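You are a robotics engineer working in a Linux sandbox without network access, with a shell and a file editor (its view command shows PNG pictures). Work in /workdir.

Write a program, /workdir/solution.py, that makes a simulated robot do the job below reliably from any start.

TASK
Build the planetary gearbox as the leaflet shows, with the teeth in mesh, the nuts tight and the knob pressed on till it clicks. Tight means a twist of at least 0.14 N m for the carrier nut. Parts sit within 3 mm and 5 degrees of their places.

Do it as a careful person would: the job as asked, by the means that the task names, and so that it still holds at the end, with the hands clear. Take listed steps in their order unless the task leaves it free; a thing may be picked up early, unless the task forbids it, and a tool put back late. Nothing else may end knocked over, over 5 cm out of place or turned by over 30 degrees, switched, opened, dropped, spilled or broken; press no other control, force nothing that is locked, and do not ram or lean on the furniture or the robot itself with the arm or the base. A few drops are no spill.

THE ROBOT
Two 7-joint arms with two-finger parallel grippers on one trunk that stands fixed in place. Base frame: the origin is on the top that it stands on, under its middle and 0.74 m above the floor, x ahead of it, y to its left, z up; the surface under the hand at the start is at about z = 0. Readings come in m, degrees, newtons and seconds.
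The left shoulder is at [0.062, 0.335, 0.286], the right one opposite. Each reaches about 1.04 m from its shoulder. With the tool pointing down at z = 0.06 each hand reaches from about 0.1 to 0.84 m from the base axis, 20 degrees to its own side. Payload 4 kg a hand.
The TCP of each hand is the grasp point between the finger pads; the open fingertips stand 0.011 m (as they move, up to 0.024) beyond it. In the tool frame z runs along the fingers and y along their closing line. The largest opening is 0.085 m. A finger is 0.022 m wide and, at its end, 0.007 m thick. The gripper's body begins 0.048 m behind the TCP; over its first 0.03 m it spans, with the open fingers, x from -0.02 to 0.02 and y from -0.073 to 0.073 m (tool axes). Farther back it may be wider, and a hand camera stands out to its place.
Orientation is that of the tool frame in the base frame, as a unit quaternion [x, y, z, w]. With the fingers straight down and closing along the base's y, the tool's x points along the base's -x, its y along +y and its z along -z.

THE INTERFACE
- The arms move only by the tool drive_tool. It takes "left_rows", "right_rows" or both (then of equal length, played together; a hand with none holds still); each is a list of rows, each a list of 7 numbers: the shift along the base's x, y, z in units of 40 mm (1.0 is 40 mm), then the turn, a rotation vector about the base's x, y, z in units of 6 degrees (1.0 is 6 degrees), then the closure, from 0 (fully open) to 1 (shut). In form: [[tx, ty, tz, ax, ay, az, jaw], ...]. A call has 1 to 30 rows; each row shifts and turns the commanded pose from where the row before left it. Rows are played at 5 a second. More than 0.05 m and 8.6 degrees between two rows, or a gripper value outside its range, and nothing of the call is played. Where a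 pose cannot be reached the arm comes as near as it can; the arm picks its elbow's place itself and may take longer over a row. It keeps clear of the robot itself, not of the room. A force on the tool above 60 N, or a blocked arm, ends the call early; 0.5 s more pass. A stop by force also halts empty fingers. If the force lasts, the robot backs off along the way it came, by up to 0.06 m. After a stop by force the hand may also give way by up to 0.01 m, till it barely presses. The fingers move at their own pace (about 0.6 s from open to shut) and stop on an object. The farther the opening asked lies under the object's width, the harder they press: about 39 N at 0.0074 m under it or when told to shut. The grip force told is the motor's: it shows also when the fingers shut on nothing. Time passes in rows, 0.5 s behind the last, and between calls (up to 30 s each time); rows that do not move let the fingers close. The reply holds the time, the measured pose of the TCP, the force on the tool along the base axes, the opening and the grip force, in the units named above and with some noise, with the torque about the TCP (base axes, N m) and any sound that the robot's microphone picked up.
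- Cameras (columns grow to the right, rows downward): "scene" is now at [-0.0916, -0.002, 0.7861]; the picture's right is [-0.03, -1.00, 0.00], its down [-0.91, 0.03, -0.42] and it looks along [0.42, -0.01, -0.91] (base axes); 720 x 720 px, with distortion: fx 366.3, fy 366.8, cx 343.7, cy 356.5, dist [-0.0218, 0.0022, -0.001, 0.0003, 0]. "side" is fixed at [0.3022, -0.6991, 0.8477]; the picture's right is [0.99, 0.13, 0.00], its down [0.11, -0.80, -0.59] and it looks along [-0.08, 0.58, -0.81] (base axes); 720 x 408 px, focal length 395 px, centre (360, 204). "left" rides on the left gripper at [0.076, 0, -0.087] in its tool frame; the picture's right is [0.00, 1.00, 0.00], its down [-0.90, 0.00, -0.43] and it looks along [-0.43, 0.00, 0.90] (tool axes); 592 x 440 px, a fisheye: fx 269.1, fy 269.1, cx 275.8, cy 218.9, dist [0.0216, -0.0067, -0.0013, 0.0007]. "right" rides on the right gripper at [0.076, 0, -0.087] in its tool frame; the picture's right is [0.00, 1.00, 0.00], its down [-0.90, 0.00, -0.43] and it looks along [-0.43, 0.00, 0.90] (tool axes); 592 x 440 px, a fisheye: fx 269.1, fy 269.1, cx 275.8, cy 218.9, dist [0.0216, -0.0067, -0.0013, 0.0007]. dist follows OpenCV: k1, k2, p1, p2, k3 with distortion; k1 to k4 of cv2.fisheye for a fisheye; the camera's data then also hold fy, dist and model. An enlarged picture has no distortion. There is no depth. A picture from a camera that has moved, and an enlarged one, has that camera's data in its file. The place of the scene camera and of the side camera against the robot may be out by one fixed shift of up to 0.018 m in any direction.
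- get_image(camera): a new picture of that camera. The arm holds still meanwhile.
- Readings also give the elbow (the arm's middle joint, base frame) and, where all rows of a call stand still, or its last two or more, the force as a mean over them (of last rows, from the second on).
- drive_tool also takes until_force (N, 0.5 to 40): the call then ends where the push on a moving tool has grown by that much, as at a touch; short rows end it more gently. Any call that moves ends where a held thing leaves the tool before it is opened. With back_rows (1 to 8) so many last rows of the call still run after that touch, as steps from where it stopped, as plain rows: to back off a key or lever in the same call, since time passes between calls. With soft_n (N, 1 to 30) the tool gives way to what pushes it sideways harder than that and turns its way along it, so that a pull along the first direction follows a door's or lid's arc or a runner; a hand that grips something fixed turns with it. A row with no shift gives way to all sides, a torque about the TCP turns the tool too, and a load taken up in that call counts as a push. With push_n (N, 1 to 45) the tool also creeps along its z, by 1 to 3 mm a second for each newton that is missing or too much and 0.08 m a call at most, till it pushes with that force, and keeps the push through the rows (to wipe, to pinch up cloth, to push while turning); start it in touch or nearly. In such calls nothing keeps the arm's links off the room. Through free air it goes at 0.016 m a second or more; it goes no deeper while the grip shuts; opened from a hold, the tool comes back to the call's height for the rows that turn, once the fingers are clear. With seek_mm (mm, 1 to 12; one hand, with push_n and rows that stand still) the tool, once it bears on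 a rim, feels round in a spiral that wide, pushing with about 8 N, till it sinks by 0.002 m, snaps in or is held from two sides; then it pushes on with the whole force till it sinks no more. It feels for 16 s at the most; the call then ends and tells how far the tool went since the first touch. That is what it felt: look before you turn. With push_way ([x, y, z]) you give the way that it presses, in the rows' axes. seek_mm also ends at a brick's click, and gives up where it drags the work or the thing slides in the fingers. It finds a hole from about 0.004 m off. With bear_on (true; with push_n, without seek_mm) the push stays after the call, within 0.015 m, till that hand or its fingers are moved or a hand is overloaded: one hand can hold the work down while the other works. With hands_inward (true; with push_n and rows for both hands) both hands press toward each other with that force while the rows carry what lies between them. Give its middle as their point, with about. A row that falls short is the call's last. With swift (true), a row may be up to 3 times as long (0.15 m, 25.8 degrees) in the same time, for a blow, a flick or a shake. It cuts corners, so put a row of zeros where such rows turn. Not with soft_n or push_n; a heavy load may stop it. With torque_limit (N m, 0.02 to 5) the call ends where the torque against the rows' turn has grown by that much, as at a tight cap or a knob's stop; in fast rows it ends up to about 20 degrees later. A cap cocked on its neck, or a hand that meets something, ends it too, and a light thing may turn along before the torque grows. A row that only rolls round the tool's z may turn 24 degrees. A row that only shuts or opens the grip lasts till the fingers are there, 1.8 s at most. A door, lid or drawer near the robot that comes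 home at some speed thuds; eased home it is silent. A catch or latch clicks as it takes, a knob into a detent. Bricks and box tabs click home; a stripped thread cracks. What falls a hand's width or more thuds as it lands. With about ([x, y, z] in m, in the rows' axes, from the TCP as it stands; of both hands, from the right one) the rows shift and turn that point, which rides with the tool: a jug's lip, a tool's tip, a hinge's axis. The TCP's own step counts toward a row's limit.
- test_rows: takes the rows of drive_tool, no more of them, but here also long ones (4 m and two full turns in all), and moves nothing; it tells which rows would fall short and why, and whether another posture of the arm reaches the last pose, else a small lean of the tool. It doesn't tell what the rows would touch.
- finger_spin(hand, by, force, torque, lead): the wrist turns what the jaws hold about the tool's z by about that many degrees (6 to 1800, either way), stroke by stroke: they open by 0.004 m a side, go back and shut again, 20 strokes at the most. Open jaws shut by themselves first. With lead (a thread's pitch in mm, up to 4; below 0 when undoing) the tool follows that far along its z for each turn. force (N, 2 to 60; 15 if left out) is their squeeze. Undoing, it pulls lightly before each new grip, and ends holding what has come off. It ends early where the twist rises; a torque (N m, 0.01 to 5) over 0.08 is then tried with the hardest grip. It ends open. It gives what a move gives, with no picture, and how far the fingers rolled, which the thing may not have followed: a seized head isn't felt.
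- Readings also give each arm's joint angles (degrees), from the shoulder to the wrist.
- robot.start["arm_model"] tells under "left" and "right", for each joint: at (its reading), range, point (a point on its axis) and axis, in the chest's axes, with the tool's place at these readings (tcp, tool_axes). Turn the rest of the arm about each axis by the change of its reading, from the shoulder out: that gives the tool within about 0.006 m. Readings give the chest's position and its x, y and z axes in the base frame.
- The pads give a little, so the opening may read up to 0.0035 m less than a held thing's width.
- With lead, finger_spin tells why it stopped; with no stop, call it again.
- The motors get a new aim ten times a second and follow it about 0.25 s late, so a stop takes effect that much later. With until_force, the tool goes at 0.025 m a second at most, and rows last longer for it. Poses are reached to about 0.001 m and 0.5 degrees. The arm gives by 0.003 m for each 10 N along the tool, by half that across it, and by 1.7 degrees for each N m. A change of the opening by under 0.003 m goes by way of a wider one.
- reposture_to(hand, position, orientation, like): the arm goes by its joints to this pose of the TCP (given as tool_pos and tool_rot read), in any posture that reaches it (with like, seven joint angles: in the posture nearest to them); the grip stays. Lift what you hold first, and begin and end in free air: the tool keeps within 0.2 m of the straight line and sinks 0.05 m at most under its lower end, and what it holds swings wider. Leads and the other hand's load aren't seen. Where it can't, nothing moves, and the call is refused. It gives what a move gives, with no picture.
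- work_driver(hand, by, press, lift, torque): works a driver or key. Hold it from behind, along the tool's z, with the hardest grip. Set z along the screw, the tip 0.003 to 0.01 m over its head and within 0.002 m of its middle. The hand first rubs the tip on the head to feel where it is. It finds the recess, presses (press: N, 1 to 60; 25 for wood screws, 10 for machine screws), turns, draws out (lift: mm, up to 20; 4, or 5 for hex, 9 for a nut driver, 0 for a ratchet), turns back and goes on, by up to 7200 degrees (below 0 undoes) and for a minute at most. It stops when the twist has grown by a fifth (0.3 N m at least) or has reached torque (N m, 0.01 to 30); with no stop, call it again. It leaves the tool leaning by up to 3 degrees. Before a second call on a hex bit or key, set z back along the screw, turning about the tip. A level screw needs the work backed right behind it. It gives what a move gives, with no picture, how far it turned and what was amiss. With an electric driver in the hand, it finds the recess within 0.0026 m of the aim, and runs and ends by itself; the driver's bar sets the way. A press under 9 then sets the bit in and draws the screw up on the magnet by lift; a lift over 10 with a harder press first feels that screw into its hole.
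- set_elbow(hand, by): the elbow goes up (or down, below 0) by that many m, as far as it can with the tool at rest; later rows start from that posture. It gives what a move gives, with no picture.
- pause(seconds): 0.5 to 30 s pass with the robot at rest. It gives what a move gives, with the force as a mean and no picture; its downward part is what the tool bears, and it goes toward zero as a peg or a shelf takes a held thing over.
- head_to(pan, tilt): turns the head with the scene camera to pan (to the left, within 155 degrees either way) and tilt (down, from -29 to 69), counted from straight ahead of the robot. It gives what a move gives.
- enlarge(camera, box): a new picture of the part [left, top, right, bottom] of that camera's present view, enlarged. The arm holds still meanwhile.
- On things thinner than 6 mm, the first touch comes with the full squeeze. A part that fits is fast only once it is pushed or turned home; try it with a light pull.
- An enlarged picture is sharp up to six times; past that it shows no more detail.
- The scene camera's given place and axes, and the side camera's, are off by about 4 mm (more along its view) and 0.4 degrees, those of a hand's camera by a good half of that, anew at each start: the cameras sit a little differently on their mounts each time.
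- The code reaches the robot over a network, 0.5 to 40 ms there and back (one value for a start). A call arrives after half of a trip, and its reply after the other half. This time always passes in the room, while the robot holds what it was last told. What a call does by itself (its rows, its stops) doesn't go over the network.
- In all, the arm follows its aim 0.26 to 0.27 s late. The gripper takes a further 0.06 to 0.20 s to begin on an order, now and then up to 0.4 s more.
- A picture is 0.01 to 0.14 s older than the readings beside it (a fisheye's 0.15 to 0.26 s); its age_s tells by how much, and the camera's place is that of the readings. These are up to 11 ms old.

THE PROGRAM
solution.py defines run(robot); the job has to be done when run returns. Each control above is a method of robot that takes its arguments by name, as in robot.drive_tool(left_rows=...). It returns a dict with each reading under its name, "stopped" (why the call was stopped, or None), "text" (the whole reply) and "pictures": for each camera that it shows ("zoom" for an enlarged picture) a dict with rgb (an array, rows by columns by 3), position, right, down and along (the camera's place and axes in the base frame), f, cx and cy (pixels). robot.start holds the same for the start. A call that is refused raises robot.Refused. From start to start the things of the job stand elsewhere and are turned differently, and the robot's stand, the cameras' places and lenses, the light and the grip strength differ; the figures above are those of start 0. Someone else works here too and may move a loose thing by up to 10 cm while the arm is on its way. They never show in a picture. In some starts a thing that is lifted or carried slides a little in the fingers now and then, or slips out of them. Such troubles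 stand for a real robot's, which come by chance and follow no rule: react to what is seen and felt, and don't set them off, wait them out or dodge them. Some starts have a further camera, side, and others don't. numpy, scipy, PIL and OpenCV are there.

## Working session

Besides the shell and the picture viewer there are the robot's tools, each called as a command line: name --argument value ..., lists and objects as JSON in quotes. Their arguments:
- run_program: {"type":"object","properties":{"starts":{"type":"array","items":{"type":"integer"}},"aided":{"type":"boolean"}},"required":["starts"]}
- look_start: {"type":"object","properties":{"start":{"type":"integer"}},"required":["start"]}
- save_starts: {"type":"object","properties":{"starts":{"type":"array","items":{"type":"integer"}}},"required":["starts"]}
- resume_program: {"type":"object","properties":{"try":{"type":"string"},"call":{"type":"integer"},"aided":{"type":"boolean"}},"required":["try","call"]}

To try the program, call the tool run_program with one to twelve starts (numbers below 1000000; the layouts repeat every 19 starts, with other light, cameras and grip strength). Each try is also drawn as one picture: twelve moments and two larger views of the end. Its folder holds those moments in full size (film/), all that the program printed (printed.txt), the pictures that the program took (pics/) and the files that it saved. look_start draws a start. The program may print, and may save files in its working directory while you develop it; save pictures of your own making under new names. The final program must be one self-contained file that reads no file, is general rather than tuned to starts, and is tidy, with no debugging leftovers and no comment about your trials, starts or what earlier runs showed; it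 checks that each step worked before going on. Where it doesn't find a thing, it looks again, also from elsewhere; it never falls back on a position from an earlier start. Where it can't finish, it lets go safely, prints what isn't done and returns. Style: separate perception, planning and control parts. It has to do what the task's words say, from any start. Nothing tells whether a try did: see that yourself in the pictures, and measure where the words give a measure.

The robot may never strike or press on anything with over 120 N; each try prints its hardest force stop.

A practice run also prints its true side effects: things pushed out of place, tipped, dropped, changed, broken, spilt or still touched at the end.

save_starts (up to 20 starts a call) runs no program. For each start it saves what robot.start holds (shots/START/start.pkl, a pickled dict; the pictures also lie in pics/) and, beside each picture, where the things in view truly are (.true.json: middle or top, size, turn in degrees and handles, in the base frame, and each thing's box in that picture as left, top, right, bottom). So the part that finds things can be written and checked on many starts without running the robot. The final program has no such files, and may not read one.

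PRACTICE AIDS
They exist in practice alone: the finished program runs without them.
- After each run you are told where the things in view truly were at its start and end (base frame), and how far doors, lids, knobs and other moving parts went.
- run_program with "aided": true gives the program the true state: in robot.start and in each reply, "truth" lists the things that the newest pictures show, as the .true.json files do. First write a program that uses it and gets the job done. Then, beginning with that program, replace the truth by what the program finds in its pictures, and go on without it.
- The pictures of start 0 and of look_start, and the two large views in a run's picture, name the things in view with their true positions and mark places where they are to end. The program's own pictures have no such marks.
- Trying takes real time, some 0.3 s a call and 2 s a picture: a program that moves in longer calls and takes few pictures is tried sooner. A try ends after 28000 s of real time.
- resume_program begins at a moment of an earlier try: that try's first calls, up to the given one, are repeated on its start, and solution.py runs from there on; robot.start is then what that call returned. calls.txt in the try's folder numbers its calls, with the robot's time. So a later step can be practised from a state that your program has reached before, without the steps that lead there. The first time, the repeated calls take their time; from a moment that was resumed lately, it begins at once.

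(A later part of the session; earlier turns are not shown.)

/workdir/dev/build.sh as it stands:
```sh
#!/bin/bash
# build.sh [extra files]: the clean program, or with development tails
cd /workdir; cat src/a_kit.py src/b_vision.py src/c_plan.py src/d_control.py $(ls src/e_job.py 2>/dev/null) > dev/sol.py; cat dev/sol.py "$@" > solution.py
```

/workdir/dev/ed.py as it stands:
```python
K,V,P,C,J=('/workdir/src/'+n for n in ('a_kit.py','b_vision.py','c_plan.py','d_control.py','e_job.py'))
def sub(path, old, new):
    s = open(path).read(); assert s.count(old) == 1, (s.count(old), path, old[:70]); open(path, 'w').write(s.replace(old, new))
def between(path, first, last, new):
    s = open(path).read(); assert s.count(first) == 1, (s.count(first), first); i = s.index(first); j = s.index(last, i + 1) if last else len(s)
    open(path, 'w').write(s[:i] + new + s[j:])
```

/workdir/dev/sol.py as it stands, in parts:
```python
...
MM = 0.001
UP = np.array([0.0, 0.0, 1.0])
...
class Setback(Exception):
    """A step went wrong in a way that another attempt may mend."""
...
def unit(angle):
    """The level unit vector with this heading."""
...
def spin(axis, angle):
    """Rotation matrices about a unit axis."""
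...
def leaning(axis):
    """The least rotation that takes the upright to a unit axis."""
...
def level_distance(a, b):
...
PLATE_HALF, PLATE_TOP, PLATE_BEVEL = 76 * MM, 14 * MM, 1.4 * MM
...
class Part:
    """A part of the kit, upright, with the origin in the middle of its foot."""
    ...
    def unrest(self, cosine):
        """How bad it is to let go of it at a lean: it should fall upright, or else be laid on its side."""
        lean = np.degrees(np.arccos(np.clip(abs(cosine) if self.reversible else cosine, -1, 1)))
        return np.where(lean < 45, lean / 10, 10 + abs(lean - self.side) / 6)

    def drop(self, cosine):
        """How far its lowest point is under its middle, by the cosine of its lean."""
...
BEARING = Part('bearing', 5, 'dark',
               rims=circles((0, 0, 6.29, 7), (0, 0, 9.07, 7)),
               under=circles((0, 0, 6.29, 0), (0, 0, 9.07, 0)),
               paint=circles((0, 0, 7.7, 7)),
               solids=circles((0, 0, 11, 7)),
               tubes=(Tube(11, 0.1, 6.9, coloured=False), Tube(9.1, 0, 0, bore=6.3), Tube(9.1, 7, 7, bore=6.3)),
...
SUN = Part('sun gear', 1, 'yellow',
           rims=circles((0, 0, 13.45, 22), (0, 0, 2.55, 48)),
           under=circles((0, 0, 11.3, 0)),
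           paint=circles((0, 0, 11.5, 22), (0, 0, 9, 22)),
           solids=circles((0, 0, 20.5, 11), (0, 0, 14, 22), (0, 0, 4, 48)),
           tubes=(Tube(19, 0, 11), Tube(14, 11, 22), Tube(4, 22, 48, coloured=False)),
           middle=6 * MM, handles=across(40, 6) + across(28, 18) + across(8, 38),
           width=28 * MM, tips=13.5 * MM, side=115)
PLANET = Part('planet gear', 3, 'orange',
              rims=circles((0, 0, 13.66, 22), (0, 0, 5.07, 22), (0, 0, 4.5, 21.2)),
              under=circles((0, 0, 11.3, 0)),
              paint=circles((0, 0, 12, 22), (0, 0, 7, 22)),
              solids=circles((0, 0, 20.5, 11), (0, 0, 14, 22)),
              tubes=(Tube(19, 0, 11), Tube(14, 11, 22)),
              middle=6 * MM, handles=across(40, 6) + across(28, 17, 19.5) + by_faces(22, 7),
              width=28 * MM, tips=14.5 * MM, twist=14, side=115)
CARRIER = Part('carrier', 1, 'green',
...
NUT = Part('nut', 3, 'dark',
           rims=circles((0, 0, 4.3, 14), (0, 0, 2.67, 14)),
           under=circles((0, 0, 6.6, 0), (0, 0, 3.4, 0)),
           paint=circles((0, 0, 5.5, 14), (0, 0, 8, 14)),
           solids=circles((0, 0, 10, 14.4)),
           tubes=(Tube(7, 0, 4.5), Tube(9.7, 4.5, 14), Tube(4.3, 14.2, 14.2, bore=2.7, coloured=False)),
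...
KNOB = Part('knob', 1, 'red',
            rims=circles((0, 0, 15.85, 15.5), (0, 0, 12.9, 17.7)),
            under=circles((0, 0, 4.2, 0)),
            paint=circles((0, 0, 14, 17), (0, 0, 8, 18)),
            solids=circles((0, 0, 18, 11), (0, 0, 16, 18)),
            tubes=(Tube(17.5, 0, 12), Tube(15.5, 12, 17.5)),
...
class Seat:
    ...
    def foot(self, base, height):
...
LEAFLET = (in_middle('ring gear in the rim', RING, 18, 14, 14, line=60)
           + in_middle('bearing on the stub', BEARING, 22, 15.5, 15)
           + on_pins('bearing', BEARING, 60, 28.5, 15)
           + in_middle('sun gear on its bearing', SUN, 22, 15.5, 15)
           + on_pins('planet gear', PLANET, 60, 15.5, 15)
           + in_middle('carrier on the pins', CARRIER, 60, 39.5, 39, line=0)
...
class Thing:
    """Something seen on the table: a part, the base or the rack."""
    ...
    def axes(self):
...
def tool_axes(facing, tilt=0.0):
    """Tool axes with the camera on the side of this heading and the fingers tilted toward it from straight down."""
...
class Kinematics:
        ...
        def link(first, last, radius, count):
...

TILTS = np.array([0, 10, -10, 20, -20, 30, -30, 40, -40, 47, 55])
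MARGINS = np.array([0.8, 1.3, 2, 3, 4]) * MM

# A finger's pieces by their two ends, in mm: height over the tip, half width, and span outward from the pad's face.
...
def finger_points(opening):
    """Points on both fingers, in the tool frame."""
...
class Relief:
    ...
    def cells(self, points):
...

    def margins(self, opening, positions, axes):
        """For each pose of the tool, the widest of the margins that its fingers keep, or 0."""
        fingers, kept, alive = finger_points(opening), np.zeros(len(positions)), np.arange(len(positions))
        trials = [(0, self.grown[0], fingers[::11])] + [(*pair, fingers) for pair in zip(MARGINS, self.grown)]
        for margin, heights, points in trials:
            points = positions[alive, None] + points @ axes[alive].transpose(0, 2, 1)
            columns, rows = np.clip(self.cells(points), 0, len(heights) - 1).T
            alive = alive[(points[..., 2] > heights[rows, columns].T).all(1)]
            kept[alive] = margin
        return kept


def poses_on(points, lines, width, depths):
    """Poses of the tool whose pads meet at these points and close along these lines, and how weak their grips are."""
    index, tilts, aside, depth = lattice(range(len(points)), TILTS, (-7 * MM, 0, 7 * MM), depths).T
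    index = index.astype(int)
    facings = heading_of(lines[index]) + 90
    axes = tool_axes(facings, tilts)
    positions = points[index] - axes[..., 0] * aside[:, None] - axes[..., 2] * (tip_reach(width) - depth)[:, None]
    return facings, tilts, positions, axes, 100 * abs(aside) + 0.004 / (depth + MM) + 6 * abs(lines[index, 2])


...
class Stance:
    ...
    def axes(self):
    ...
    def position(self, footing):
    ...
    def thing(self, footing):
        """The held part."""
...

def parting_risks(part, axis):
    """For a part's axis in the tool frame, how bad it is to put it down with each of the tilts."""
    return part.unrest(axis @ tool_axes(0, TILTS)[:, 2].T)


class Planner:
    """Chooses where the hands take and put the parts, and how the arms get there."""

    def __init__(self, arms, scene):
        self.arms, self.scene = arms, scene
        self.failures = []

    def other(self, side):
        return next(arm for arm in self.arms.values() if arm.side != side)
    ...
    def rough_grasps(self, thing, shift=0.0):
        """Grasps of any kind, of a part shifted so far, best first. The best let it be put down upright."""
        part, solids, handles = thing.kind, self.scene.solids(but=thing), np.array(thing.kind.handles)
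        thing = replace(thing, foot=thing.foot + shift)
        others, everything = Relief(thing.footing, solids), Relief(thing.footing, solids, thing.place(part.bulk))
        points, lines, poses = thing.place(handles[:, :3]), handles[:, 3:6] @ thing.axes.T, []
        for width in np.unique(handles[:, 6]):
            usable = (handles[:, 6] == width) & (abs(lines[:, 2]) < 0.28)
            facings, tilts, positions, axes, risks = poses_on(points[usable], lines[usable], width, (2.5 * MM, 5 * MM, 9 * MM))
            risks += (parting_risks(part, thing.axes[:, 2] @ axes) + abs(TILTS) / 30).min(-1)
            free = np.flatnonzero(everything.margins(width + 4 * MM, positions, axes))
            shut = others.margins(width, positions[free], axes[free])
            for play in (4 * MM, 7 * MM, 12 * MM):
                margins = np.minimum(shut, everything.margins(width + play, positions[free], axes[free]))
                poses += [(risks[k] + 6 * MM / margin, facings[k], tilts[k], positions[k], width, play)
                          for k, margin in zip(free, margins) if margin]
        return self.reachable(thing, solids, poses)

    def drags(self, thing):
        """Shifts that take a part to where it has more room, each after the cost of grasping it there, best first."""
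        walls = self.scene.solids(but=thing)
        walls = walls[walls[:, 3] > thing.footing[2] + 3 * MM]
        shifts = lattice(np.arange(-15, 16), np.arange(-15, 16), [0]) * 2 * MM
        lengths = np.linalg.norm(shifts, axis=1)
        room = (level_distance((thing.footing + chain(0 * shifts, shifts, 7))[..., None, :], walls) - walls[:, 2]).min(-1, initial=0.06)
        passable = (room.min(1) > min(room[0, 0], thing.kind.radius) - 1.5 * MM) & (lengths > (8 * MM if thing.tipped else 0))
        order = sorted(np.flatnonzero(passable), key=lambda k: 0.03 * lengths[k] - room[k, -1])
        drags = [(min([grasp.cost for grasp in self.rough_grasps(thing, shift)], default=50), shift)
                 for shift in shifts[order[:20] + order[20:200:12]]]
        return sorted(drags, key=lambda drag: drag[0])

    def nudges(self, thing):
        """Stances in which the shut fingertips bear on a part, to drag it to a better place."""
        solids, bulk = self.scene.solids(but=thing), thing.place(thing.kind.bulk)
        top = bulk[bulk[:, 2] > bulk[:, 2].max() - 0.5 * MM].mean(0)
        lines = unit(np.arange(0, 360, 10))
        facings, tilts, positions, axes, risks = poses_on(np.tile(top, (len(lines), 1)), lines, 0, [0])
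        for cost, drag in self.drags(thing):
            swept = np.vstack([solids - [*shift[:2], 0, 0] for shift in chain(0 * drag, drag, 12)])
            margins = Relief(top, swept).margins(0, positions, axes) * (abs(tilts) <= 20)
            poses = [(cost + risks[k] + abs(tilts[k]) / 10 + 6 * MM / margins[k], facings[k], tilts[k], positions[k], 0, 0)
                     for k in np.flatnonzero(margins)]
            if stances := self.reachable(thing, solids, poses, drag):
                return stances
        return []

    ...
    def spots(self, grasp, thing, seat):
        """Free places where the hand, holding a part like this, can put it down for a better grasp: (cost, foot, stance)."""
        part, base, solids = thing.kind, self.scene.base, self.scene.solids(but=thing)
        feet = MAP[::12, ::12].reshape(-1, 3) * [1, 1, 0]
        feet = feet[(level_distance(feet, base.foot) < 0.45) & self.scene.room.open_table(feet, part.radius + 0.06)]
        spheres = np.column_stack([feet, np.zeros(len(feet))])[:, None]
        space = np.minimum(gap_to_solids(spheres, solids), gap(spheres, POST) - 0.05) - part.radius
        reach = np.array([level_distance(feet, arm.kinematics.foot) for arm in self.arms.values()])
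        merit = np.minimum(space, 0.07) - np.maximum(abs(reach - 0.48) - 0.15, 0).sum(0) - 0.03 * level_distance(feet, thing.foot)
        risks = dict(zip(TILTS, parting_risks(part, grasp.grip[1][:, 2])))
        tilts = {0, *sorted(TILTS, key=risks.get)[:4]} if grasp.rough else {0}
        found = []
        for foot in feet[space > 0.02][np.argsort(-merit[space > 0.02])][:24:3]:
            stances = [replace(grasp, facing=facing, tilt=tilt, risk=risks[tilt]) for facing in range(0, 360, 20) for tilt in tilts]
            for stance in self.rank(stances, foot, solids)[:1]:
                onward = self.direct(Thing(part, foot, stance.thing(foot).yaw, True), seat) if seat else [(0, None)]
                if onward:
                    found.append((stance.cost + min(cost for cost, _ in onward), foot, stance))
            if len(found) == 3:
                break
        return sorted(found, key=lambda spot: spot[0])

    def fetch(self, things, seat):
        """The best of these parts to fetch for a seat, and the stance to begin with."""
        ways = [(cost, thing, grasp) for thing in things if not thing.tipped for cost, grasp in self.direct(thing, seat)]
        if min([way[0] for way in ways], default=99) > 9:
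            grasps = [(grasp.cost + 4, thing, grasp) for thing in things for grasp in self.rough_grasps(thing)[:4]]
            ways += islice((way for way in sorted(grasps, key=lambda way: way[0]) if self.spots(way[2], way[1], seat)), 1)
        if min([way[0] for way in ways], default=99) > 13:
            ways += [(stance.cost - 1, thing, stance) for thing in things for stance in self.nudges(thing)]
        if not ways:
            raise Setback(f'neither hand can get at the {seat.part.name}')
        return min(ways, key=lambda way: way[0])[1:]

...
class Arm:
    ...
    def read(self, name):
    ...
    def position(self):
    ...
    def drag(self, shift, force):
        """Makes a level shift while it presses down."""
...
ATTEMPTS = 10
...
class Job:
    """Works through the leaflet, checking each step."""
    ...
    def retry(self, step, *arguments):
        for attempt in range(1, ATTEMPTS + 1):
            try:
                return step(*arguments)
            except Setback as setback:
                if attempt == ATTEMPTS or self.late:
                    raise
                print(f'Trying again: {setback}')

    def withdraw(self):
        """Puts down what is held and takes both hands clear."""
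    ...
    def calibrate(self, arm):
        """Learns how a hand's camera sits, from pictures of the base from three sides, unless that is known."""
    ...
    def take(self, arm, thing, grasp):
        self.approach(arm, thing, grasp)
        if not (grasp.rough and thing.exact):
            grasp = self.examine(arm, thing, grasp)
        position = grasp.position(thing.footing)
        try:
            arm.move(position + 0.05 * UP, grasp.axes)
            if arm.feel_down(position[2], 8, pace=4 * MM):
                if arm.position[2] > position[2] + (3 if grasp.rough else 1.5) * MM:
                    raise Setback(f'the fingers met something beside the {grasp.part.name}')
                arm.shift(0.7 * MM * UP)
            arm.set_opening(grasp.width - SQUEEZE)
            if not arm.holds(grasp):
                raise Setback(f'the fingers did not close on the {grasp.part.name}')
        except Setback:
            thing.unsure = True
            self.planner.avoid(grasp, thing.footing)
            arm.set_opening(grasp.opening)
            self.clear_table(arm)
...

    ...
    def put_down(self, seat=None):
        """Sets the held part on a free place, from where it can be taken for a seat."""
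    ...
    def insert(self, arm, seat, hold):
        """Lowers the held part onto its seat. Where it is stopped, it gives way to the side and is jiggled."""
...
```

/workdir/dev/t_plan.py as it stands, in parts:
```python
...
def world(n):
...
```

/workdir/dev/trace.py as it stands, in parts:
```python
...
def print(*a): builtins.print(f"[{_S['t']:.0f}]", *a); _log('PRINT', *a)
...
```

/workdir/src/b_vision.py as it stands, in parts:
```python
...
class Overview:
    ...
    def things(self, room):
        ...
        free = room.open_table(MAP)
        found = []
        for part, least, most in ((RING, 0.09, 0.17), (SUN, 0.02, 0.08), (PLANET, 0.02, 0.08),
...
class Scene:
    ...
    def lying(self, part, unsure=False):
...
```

```bash
cd /workdir; cat > /tmp/e10.py <<'E'
exec(open('/workdir/dev/ed.py').read())
sub(K, "return np.where(lean < 45, lean / 10, 10 + abs(lean - self.side) / 6)", "return np.where(lean < 52, np.maximum(lean / 10, lean / 3 - 9), 10 + abs(lean - self.side) / 2)")
sub(K, "width=28 * MM, tips=13.5 * MM, side=115)", "width=28 * MM, tips=13.5 * MM, side=113)")
sub(K, "twist=14, side=115)", "twist=14, side=124.5)")
sub(P, "TILTS = np.array([0, 10, -10, 20, -20, 30, -30, 40, -40, 47, 55])\n", "TILTS = np.array([0, 10, -10, 20, -20, 30, -30, 40, -40, 47, 55])\nPARTING_TILTS = np.arange(-40, 56)\n")
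between(P, "def parting_risks(part, axis):", "class Planner:", '''def parting_risks(part, axis):
    """For a part's axis in the tool frame, how bad it is to put it down with each of the parting tilts."""
    return part.unrest(axis @ tool_axes(0, PARTING_TILTS)[:, 2].T) + abs(PARTING_TILTS) / 30


''')
sub(P, "risks += (parting_risks(part, thing.axes[:, 2] @ axes) + abs(TILTS) / 30).min(-1)", "risks += parting_risks(part, thing.axes[:, 2] @ axes).min(-1)")
sub(P, "(abs(lines[:, 2]) < 0.28)", "(abs(lines[:, 2]) < 0.5)")
sub(P, "6 * abs(lines[index, 2])", "10 * abs(lines[index, 2])")
between(P, "        risks = dict(zip(TILTS, parting_risks", "        found = []", '''        risks = parting_risks(part, grasp.grip[1][:, 2])
        choices = risks.argsort()[[0, 2, 5, 10, 20, 40]] if grasp.rough else np.flatnonzero(PARTING_TILTS == 0)
''')
sub(P, "[replace(grasp, facing=facing, tilt=tilt, risk=risks[tilt]) for facing in range(0, 360, 20) for tilt in tilts]",
       "[replace(grasp, facing=facing, tilt=PARTING_TILTS[k], risk=risks[k]) for facing in range(0, 360, 20) for k in choices]")
between(P, "    def margins(self, opening, positions, axes):", "def poses_on(", '''    def clears(self, levels, points, positions, axes):
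        """For each of these height maps and each pose of the tool, whether its points are all above the map."""
        points = (positions[:, None] + points @ axes.transpose(0, 2, 1)).T
        columns, rows = np.clip(self.cells(points.T).T, 0, len(levels[0]) - 1)
        return np.array([(points[2] > heights[rows, columns]).all(0) for heights in levels])

    def margins(self, opening, positions, axes):
        """For each pose of the tool, the widest of the margins that its fingers keep, or 0."""
        fingers, kept = finger_points(opening), np.zeros(len(positions))
        alive = self.clears(self.grown[:1], fingers[::11], positions, axes)[0]
        kept[alive] = (self.clears(self.grown, fingers, positions[alive], axes[alive]) * MARGINS[:, None]).max(0)
        return kept


''')
between(P, "        order = sorted(np.flatnonzero(passable)", "    def nudges(", '''        order = sorted(np.flatnonzero(passable), key=lambda k: 0.03 * lengths[k] - room[k, -1])
        if not self.penned(thing):
            return [(24, shift) for shift in shifts[order[:200:10]]]
        drags = [(min([grasp.cost for grasp in self.rough_grasps(thing, shift)], default=24), shift)
                 for shift in shifts[order[:20] + order[20:200:12]]]
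        return sorted(drags, key=lambda drag: drag[0])

''')
sub(P, "    def drags(self, thing):", '''    def penned(self, thing):
        """Whether a part lies flat on the base, where the fingers have room in a few places only."""
        return not thing.tipped and level_distance(thing.foot, self.scene.base.foot) < PLATE_HALF

    def drags(self, thing):''')
sub(P, "(lengths > (8 * MM if thing.tipped else 0))", "(lengths > (0 if self.penned(thing) else 10 * MM))")
sub(P, '''        if min([way[0] for way in ways], default=99) > 13:
            ways += [(stance.cost - 1, thing, stance) for thing in things for stance in self.nudges(thing)]
''', '''        least = min([way[0] for way in ways], default=99)
        ways += [(stance.cost - 1, thing, stance) for thing in things if least > (13 if self.penned(thing) else 29)
                 for stance in self.nudges(thing)]
''')
sub(J, '''                if arm.position[2] > position[2] + (3 if grasp.rough else 1.5) * MM:
                    raise Setback(f'the fingers met something beside the {grasp.part.name}')
                arm.shift(0.7 * MM * UP)
''', '''                if arm.position[2] > position[2] + (9 if grasp.rough else 1.5) * MM:
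                    raise Setback(f'the fingers met something beside the {grasp.part.name}')
                arm.shift(MM * UP if grasp.rough else 0.7 * MM * UP)
''')
sub(J, "arm.shift(MM * UP if grasp.rough else 0.7 * MM * UP)", "arm.shift(0.7 * MM * UP)")
sub(J, '''                if attempt == ATTEMPTS or self.late:
                    raise
''', '''                if self.late:
                    raise Setback('it takes too long') from setback
                if attempt == ATTEMPTS:
                    raise
''')
E
python /tmp/e10.py; dev/build.sh; cd dev; R=../runs/032_start; L(){ ls $R$1/stray_*$2*.pkl | sed -n "$3p"; }; (timeout 250 python t_rough.py $(L 153 knob 2) $(L 153 knob 3) $(L 149 sun 2) $(L 151 planet 2) & timeout 250 python t_rough.py $(L 155 planet 2)  $(L 147 planet 1) $(L 147 planet 3); wait) 2>&1 | cut -c1-230
```

```text
032_start153/stray_0714_knob.pkl lean 43 0 [] 0.4s NUDGE ['r f60 t0 w0+0 risk29.5 c30.5 drag[-8. -8.]'] 0.9s
032_start153/stray_0736_knob.pkl lean 35 0 [] 0.2s NUDGE ['r f60 t0 w0+0 risk30.2 c31.2 drag[ -6. -10.]'] 0.6s
032_start149/stray_0234_sun.pkl lean 105 20 ['l f259 t-10 w8+12 risk12.4 c14.1', 'l f259 t0 w8+12 risk13.3 c14.7'] 0.4s NUDGE ['r f70 t0 w0+0 risk29.5 c30.5 drag[10.  4.]'] 0.6s
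032_start151/stray_0282_planet.pkl lean 123 2 ['r f108 t-30 w40+4 risk16.4 c18.5', 'r f288 t30 w40+4 risk21.8 c25.9'] 0.3s NUDGE ['l f300 t0 w0+0 risk29.5 c30.5 drag[-10.   4.]'] 0.7s
032_start155/stray_0418_planet.pkl lean 134 12 ['l f291 t0 w40+12 risk17.6 c18.9', 'r f111 t0 w40+12 risk17.6 c18.9'] 0.5s NUDGE [] 0.1s
032_start147/stray_0229_planet.pkl lean 51 190 ['l f195 t-40 w40+12 risk3.1 c5.7', 'r f15 t10 w40+12 risk4.1 c5.7'] 2.8s NUDGE ['r f50 t0 w0+0 risk29.5 c30.5 drag[-10.  -2.]'] 0.7s
032_start147/stray_0342_planet.pkl lean 124 141 ['r f359 t0 w40+12 risk12.4 c13.7', 'l f359 t0 w40+12 risk12.4 c13.7'] 2.0s NUDGE ['l f300 t0 w0+0 risk29.5 c30.5 drag[ 30. -18.]'] 0.8s
```

```bash
cd /workdir; cat > dev/cap.py <<'E'

# ---- wall-clock cap
_T0 = time.time(); _CAP = [1000]
Job.late = property(lambda j: j.deadline != np.inf and (j.link.reading['t'] > j.deadline or time.time() - _T0 > _CAP[0]))
_cand0 = Job.candidates
def _cand(self, seat):
    if self.late: raise Setback('cap')
    return _cand0(self, seat)
Job.candidates = _cand
E
cat > /tmp/tail.py <<'E'

_unrest0 = Part.unrest
def _run(self):
    self.retry(self.survey)
    try:
        for part in (PLANET, [SUN, KNOB, PLANET][int(time.time() * 1000) % 3]):
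            seat = next(s for s in LEAFLET if s.part is part)
            thing = min(self.scene.lying(part), key=lambda t: abs(t.foot[0] - .38) + abs(t.foot[1] - .2))
            Part.unrest = lambda p, c: abs(np.degrees(np.arccos(np.clip(c, -1, 1))) - 100)
            g = self.planner.rough_grasps(thing)[0]; arm = self.arms[g.side]; self.calibrate(arm); self.take(arm, thing, g); self.put_down()
            Part.unrest = _unrest0; print('SPOILT', part.name)
            lying0 = self.planner.fetch
            self.planner.fetch = lambda things, seat: lying0([t for t in things if t.tipped] or [max(things, key=self.scene.loose.index)], seat)
            self.retry(self.fetch, seat); print('RIGHTED', part.name); self.put_down(); del self.planner.fetch
    except Setback as e: print('FAILED', e)
    self.withdraw()
Job.run = _run
E
dev/build.sh dev/trace.py dev/cap.py /tmp/tail.py; cp -r src src_033
cat > dev/t_pit.py <<'E'
import sys, time; sys.path.insert(0, '/workdir/dev')
from t_rough import *
n, k, part = int(sys.argv[1]), int(sys.argv[2]), {'nut': NUT, 'bea': BEARING, 'kno': KNOB}[sys.argv[3]]; sc, arms, pl = world(n); sc.built = LEAFLET[:k]; sc.loose = []
for lean, way in ((0, 0), (180, 0), (90, 0), (90, 45), (90, 90), (90, 180), (59, 0), (59, 90), (59, 180)):
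    row = []
    for r, a in ((32, 60), (35, 60), (38, 55), (38, 60), (41, 52), (41, 60)):
        axis = spin(unit(sc.base.yaw + a + way + 90), np.float64(lean)) @ UP
        mid = sc.base.foot + r * MM * unit(sc.base.yaw + a) + (.014 + part.drop(np.cos(np.radians(lean)))) * UP
        g = pl.rough_grasps(Thing(part, mid - part.middle * axis, 0, True, leaning(axis))); row.append(f'{g[0].cost:3.0f}/{g[0].tilt:3.0f}' if g else '   -   ')
    print(sys.argv[1:], lean, way, ' '.join(row), flush=True)
E
cd dev; (OMP_NUM_THREADS=1 python t_pit.py 1 11 nut > /tmp/pit.txt 2>&1 &)
```

```text
(no output)
```

run_program --starts '[157,158,159,160,163]' --aided true

```text
start 157: the program ran to its end; ended at 76 s after 31 calls; force stops 0; side effects: none; picture: runs/033_start157/film.png
truly, at the start (base frame, m): gearbox base middle [0.346, 0.203, 0.03], turned -91.0 degrees; ring gear middle [0.197, 0.392, 0.008], turned 174.0 degrees; ball bearing middle [0.283, 0.067, 0.016], turned -123.0 degrees; ball bearing middle [0.259, 0.03, 0.016], turned -123.0 degrees; ball bearing middle [0.235, -0.007, 0.016], turned -123.0 degrees; ball bearing middle [0.211, -0.044, 0.016], turned -123.0 degrees; ball bearing middle [0.187, -0.08, 0.016], turned -123.0 degrees; sun gear middle [0.478, 0.078, 0.024], turned 23.0 degrees; planet gear middle [0.372, 0.649, 0.011], turned -52.0 degrees; planet gear middle [0.425, 0.467, 0.011], turned -44.0 degrees; planet gear middle [0.076, 0.444, 0.011], turned -66.0 degrees; planet carrier middle [0.378, 0.049, 0.006], turned -64.0 degrees; carrier nut middle [0.475, -0.192, 0.007], turned 79.0 degrees; carrier nut middle [0.457, -0.017, 0.007], turned 83.0 degrees; carrier nut middle [0.357, -0.081, 0.007],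 turned -156.0 degrees; drive knob middle [0.468, 0.334, 0.009], turned 38.0 degrees
truly, at the end (base frame, m): gearbox base middle [0.346, 0.203, 0.03], turned -91.0 degrees; ring gear middle [0.197, 0.392, 0.008], turned 174.0 degrees; ball bearing middle [0.283, 0.067, 0.016], turned -123.0 degrees; ball bearing middle [0.259, 0.03, 0.016], turned -123.0 degrees; ball bearing middle [0.235, -0.007, 0.016], turned -123.0 degrees; ball bearing middle [0.211, -0.044, 0.016], turned -123.0 degrees; ball bearing middle [0.187, -0.08, 0.016], turned -123.0 degrees; sun gear middle [0.478, 0.078, 0.024], turned 23.0 degrees; planet gear middle [0.372, 0.649, 0.011], turned -52.0 degrees; planet gear middle [0.43, 0.413, 0.011], turned -45.0 degrees; planet gear middle [0.076, 0.444, 0.011], turned -66.0 degrees; planet carrier middle [0.378, 0.049, 0.006], turned -64.0 degrees; carrier nut middle [0.475, -0.192, 0.007], turned 79.0 degrees; carrier nut middle [0.457, -0.017, 0.007], turned 83.0 degrees; carrier nut middle [0.357, -0.081, 0.007], turned -156.0 degrees; drive knob middle [0.468, 0.334, 0.009], turned 38.0 degrees
[72] FAILED the fingers did not close on the planet gear
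wall 74 cpu 14 MB 463

start 158: the program ran to its end; ended at 986 s after 378 calls; force stops 0; side effects: none; picture: runs/033_start158/film.png
truly, at the start (base frame, m): gearbox base middle [0.28, 0.148, 0.03], turned -135.0 degrees; ring gear middle [0.346, 0.343, 0.008], turned 110.0 degrees; ball bearing middle [0.188, 0.023, 0.016], turned -135.0 degrees; ball bearing middle [0.157, -0.008, 0.016], turned -135.0 degrees; ball bearing middle [0.126, -0.039, 0.016], turned -135.0 degrees; ball bearing middle [0.095, -0.07, 0.016], turned -135.0 degrees; ball bearing middle [0.064, -0.102, 0.016], turned -135.0 degrees; sun gear middle [0.419, 0.219, 0.024], turned 86.0 degrees; planet gear middle [0.48, 0.43, 0.011], turned -28.0 degrees; planet gear middle [0.48, 0.259, 0.011], turned -48.0 degrees; planet gear middle [0.36, 0.019, 0.011], turned -87.0 degrees; planet carrier middle [0.275, -0.05, 0.006], turned -127.0 degrees; carrier nut middle [0.148, 0.178, 0.007], turned 76.0 degrees; carrier nut middle [-0.102, 0.074, 0.007], turned -74.0 degrees; carrier nut middle [0.089, -0.178, 0.007], turned -20.0 degrees; drive knob middle [0.307, -0.202, 0.009], turned 129.0 degrees
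truly, at the end (base frame, m): gearbox base middle [0.28, 0.148, 0.03], turned -135.0 degrees; ring gear middle [0.346, 0.343, 0.008], turned 110.0 degrees; ball bearing middle [0.188, 0.023, 0.016], turned -135.0 degrees; ball bearing middle [0.157, -0.008, 0.016], turned -135.0 degrees; ball bearing middle [0.126, -0.039, 0.016], turned -135.0 degrees; ball bearing middle [0.095, -0.07, 0.016], turned -135.0 degrees; ball bearing middle [0.064, -0.102, 0.016], turned -135.0 degrees; sun gear middle [0.422, 0.279, 0.024], turned 74.0 degrees; planet gear middle [0.48, 0.43, 0.011], turned -28.0 degrees; planet gear middle [0.431, 0.2, 0.011], turned 88.0 degrees; planet gear middle [0.36, 0.019, 0.011], turned -87.0 degrees; planet carrier middle [0.275, -0.05, 0.006], turned -127.0 degrees; carrier nut middle [0.148, 0.178, 0.007], turned 76.0 degrees; carrier nut middle [-0.102, 0.074, 0.007], turned -74.0 degrees; carrier nut middle [0.089, -0.178, 0.007], turned -20.0 degrees; drive knob middle [0.307, -0.202, 0.009], turned 129.0 degrees
[94] SPOILT planet gear
[541] Trying again: the planet gear stays awkward to take
[785] RIGHTED planet gear
[842] SPOILT planet gear
[970] RIGHTED planet gear
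wall 816 cpu 120 MB 461

start 159: the program ran to its end; ended at 342 s after 144 calls; force stops 0; side effects: none; picture: runs/033_start159/film.png
truly, at the start (base frame, m): gearbox base middle [0.282, 0.208, 0.03], turned -91.0 degrees; ring gear middle [0.228, 0.429, 0.008], turned -88.0 degrees; ball bearing middle [0.285, 0.045, 0.016], turned -94.0 degrees; ball bearing middle [0.283, 0.002, 0.016], turned -94.0 degrees; ball bearing middle [0.28, -0.042, 0.016], turned -94.0 degrees; ball bearing middle [0.277, -0.086, 0.016], turned -94.0 degrees; ball bearing middle [0.274, -0.13, 0.016], turned -94.0 degrees; sun gear middle [0.35, 0.408, 0.024], turned -65.0 degrees; planet gear middle [0.456, 0.396, 0.011], turned -13.0 degrees; planet gear middle [0.125, 0.558, 0.011], turned 95.0 degrees; planet gear middle [0.416, 0.157, 0.011], turned 44.0 degrees; planet carrier middle [0.448, 0.051, 0.006], turned -92.0 degrees; carrier nut middle [0.37, 0.088, 0.007], turned -24.0 degrees; carrier nut middle [0.22, 0.058, 0.007], turned -166.0 degrees; carrier nut middle [0.478, -0.101, 0.007], turned -175.0 degrees; drive knob middle [0.376, -0.055, 0.009], turned 156.0 degrees
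truly, at the end (base frame, m): gearbox base middle [0.282, 0.208, 0.03], turned -91.0 degrees; ring gear middle [0.228, 0.429, 0.008], turned -88.0 degrees; ball bearing middle [0.285, 0.045, 0.016], turned -94.0 degrees; ball bearing middle [0.283, 0.002, 0.016], turned -94.0 degrees; ball bearing middle [0.28, -0.042, 0.016], turned -94.0 degrees; ball bearing middle [0.277, -0.086, 0.016], turned -94.0 degrees; ball bearing middle [0.274, -0.13, 0.016], turned -94.0 degrees; sun gear middle [0.35, 0.408, 0.024], turned -65.0 degrees; planet gear middle [0.456, 0.396, 0.011], turned -13.0 degrees; planet gear middle [0.125, 0.558, 0.011], turned 95.0 degrees; planet gear middle [0.43, -0.16, 0.011], turned 22.0 degrees; planet carrier middle [0.448, 0.051, 0.006], turned -92.0 degrees; carrier nut middle [0.37, 0.088, 0.007], turned -24.0 degrees; carrier nut middle [0.22, 0.058, 0.007], turned -166.0 degrees; carrier nut middle [0.478, -0.101, 0.007], turned -175.0 degrees; drive knob middle [0.376, -0.055, 0.009], turned 156.0 degrees
[102] SPOILT planet gear
[308] RIGHTED planet gear
[337] FAILED the planet gear is not where it was
wall 286 cpu 44 MB 466

start 160: the program ran to its end; ended at 92 s after 33 calls; force stops 0; side effects: none; picture: runs/033_start160/film.png
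truly, at the start (base frame, m): gearbox base middle [0.271, 0.009, 0.03], turned -105.0 degrees; ring gear middle [0.295, 0.207, 0.008], turned -65.0 degrees; ball bearing middle [0.319, -0.137, 0.016], turned -102.0 degrees; ball bearing middle [0.31, -0.18, 0.016], turned -102.0 degrees; ball bearing middle [0.3, -0.223, 0.016], turned -102.0 degrees; ball bearing middle [0.291, -0.266, 0.016], turned -102.0 degrees; ball bearing middle [0.281, -0.309, 0.016], turned -102.0 degrees; sun gear middle [0.254, 0.442, 0.024], turned -101.0 degrees; planet gear middle [0.45, 0.246, 0.011], turned 133.0 degrees; planet gear middle [0.318, 0.337, 0.011], turned 11.0 degrees; planet gear middle [0.534, 0.297, 0.011], turned 126.0 degrees; planet carrier middle [0.452, -0.124, 0.006], turned -11.0 degrees; carrier nut middle [0.156, -0.201, 0.007], turned -122.0 degrees; carrier nut middle [0.431, -0.306, 0.007], turned -65.0 degrees; carrier nut middle [0.555, -0.384, 0.007], turned -96.0 degrees; drive knob middle [0.383, -0.236, 0.009], turned 88.0 degrees
truly, at the end (base frame, m): gearbox base middle [0.271, 0.009, 0.03], turned -105.0 degrees; ring gear middle [0.295, 0.207, 0.008], turned -65.0 degrees; ball bearing middle [0.319, -0.137, 0.016], turned -102.0 degrees; ball bearing middle [0.31, -0.18, 0.016], turned -102.0 degrees; ball bearing middle [0.3, -0.223, 0.016], turned -102.0 degrees; ball bearing middle [0.291, -0.266, 0.016], turned -102.0 degrees; ball bearing middle [0.281, -0.309, 0.016], turned -102.0 degrees; sun gear middle [0.254, 0.442, 0.024], turned -101.0 degrees; planet gear middle [0.422, -0.016, 0.011], turned 4.0 degrees; planet gear middle [0.318, 0.337, 0.011], turned 11.0 degrees; planet gear middle [0.534, 0.297, 0.011], turned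 126.0 degrees; planet carrier middle [0.452, -0.124, 0.006], turned -11.0 degrees; carrier nut middle [0.156, -0.201, 0.007], turned -122.0 degrees; carrier nut middle [0.431, -0.306, 0.007], turned -65.0 degrees; carrier nut middle [0.555, -0.384, 0.007], turned -96.0 degrees; drive knob middle [0.383, -0.236, 0.009], turned 88.0 degrees
[84] FAILED the planet gear slipped out of the fingers
wall 85 cpu 15 MB 456

start 163: the program ran to its end; ended at 95 s after 39 calls; force stops 0; side effects: none; picture: runs/033_start163/film.png
truly, at the start (base frame, m): gearbox base middle [0.32, 0.205, 0.03], turned 5.0 degrees; ring gear middle [0.228, 0.447, 0.008], turned -151.0 degrees; ball bearing middle [0.306, 0.08, 0.016], turned -79.0 degrees; ball bearing middle [0.314, 0.037, 0.016], turned -79.0 degrees; ball bearing middle [0.322, -0.006, 0.016], turned -79.0 degrees; ball bearing middle [0.33, -0.05, 0.016], turned -79.0 degrees; ball bearing middle [0.339, -0.093, 0.016], turned -79.0 degrees; sun gear middle [0.136, 0.226, 0.024], turned -90.0 degrees; planet gear middle [0.369, 0.378, 0.011], turned -66.0 degrees; planet gear middle [0.519, 0.503, 0.011], turned -105.0 degrees; planet gear middle [0.459, 0.287, 0.011], turned -50.0 degrees; planet carrier middle [0.461, 0.092, 0.006], turned 93.0 degrees; carrier nut middle [0.068, 0.105, 0.007], turned 1.0 degrees; carrier nut middle [0.398, -0.086, 0.007], turned -64.0 degrees; carrier nut middle [0.221, -0.136, 0.007], turned 130.0 degrees; drive knob middle [0.414, -0.011, 0.009], turned 65.0 degrees
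truly, at the end (base frame, m): gearbox base middle [0.32, 0.205, 0.03], turned 5.0 degrees; ring gear middle [0.228, 0.447, 0.008], turned -151.0 degrees; ball bearing middle [0.306, 0.08, 0.016], turned -79.0 degrees; ball bearing middle [0.314, 0.037, 0.016], turned -79.0 degrees; ball bearing middle [0.322, -0.006, 0.016], turned -79.0 degrees; ball bearing middle [0.33, -0.05, 0.016], turned -79.0 degrees; ball bearing middle [0.339, -0.093, 0.016], turned -79.0 degrees; sun gear middle [0.136, 0.226, 0.024], turned -90.0 degrees; planet gear middle [0.369, 0.378, 0.011], turned -66.0 degrees; planet gear middle [0.519, 0.503, 0.011], turned -105.0 degrees; planet gear middle [0.356, -0.269, 0.011], turned -134.0 degrees; planet carrier middle [0.461, 0.092, 0.006], turned 93.0 degrees; carrier nut middle [0.068, 0.105, 0.007], turned 1.0 degrees; carrier nut middle [0.398, -0.086, 0.007], turned -64.0 degrees; carrier nut middle [0.221, -0.136, 0.007], turned 130.0 degrees; drive knob middle [0.414, -0.011, 0.009], turned 65.0 degrees
[88] FAILED the planet gear slipped out of the fingers
wall 94 cpu 15 MB 458
```

```bash
cd /workdir; ls; cat /tmp/pit.txt | tail -40; wc -l src/*; cat /tmp/tail.py
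```

```text
dev
pics
runs
shots
solution.py
src
src_025
src_028
src_032
src_033
start0
['1', '11', 'nut'] 0 0    -       -       -       -       -       -   
['1', '11', 'nut'] 180 0    -       -       -       -       -       -   
['1', '11', 'nut'] 90 0    -       -       -       -       -       -   
['1', '11', 'nut'] 90 45    -       -       -       -       -       -   
['1', '11', 'nut'] 90 90    -       -       -       -       -       -   
['1', '11', 'nut'] 90 180    -       -       -       -       -       -   
['1', '11', 'nut'] 59 0    -       -       -       -       -       -   
['1', '11', 'nut'] 59 90    -       -       -       -       -       -   
['1', '11', 'nut'] 59 180    -       -       -       -       -       -   
   324 src/a_kit.py
   718 src/b_vision.py
   537 src/c_plan.py
   186 src/d_control.py
   480 src/e_job.py
  2245 total

_unrest0 = Part.unrest
def _run(self):
    self.retry(self.survey)
    try:
        for part in (PLANET, [SUN, KNOB, PLANET][int(time.time() * 1000) % 3]):
            seat = next(s for s in LEAFLET if s.part is part)
            thing = min(self.scene.lying(part), key=lambda t: abs(t.foot[0] - .38) + abs(t.foot[1] - .2))
            Part.unrest = lambda p, c: abs(np.degrees(np.arccos(np.clip(c, -1, 1))) - 100)
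            g = self.planner.rough_grasps(thing)[0]; arm = self.arms[g.side]; self.calibrate(arm); self.take(arm, thing, g); self.put_down()
            Part.unrest = _unrest0; print('SPOILT', part.name)
            lying0 = self.planner.fetch
            self.planner.fetch = lambda things, seat: lying0([t for t in things if t.tipped] or [max(things, key=self.scene.loose.index)], seat)
            self.retry(self.fetch, seat); print('RIGHTED', part.name); self.put_down(); del self.planner.fetch
    except Setback as e: print('FAILED', e)
    self.withdraw()
Job.run = _run
```

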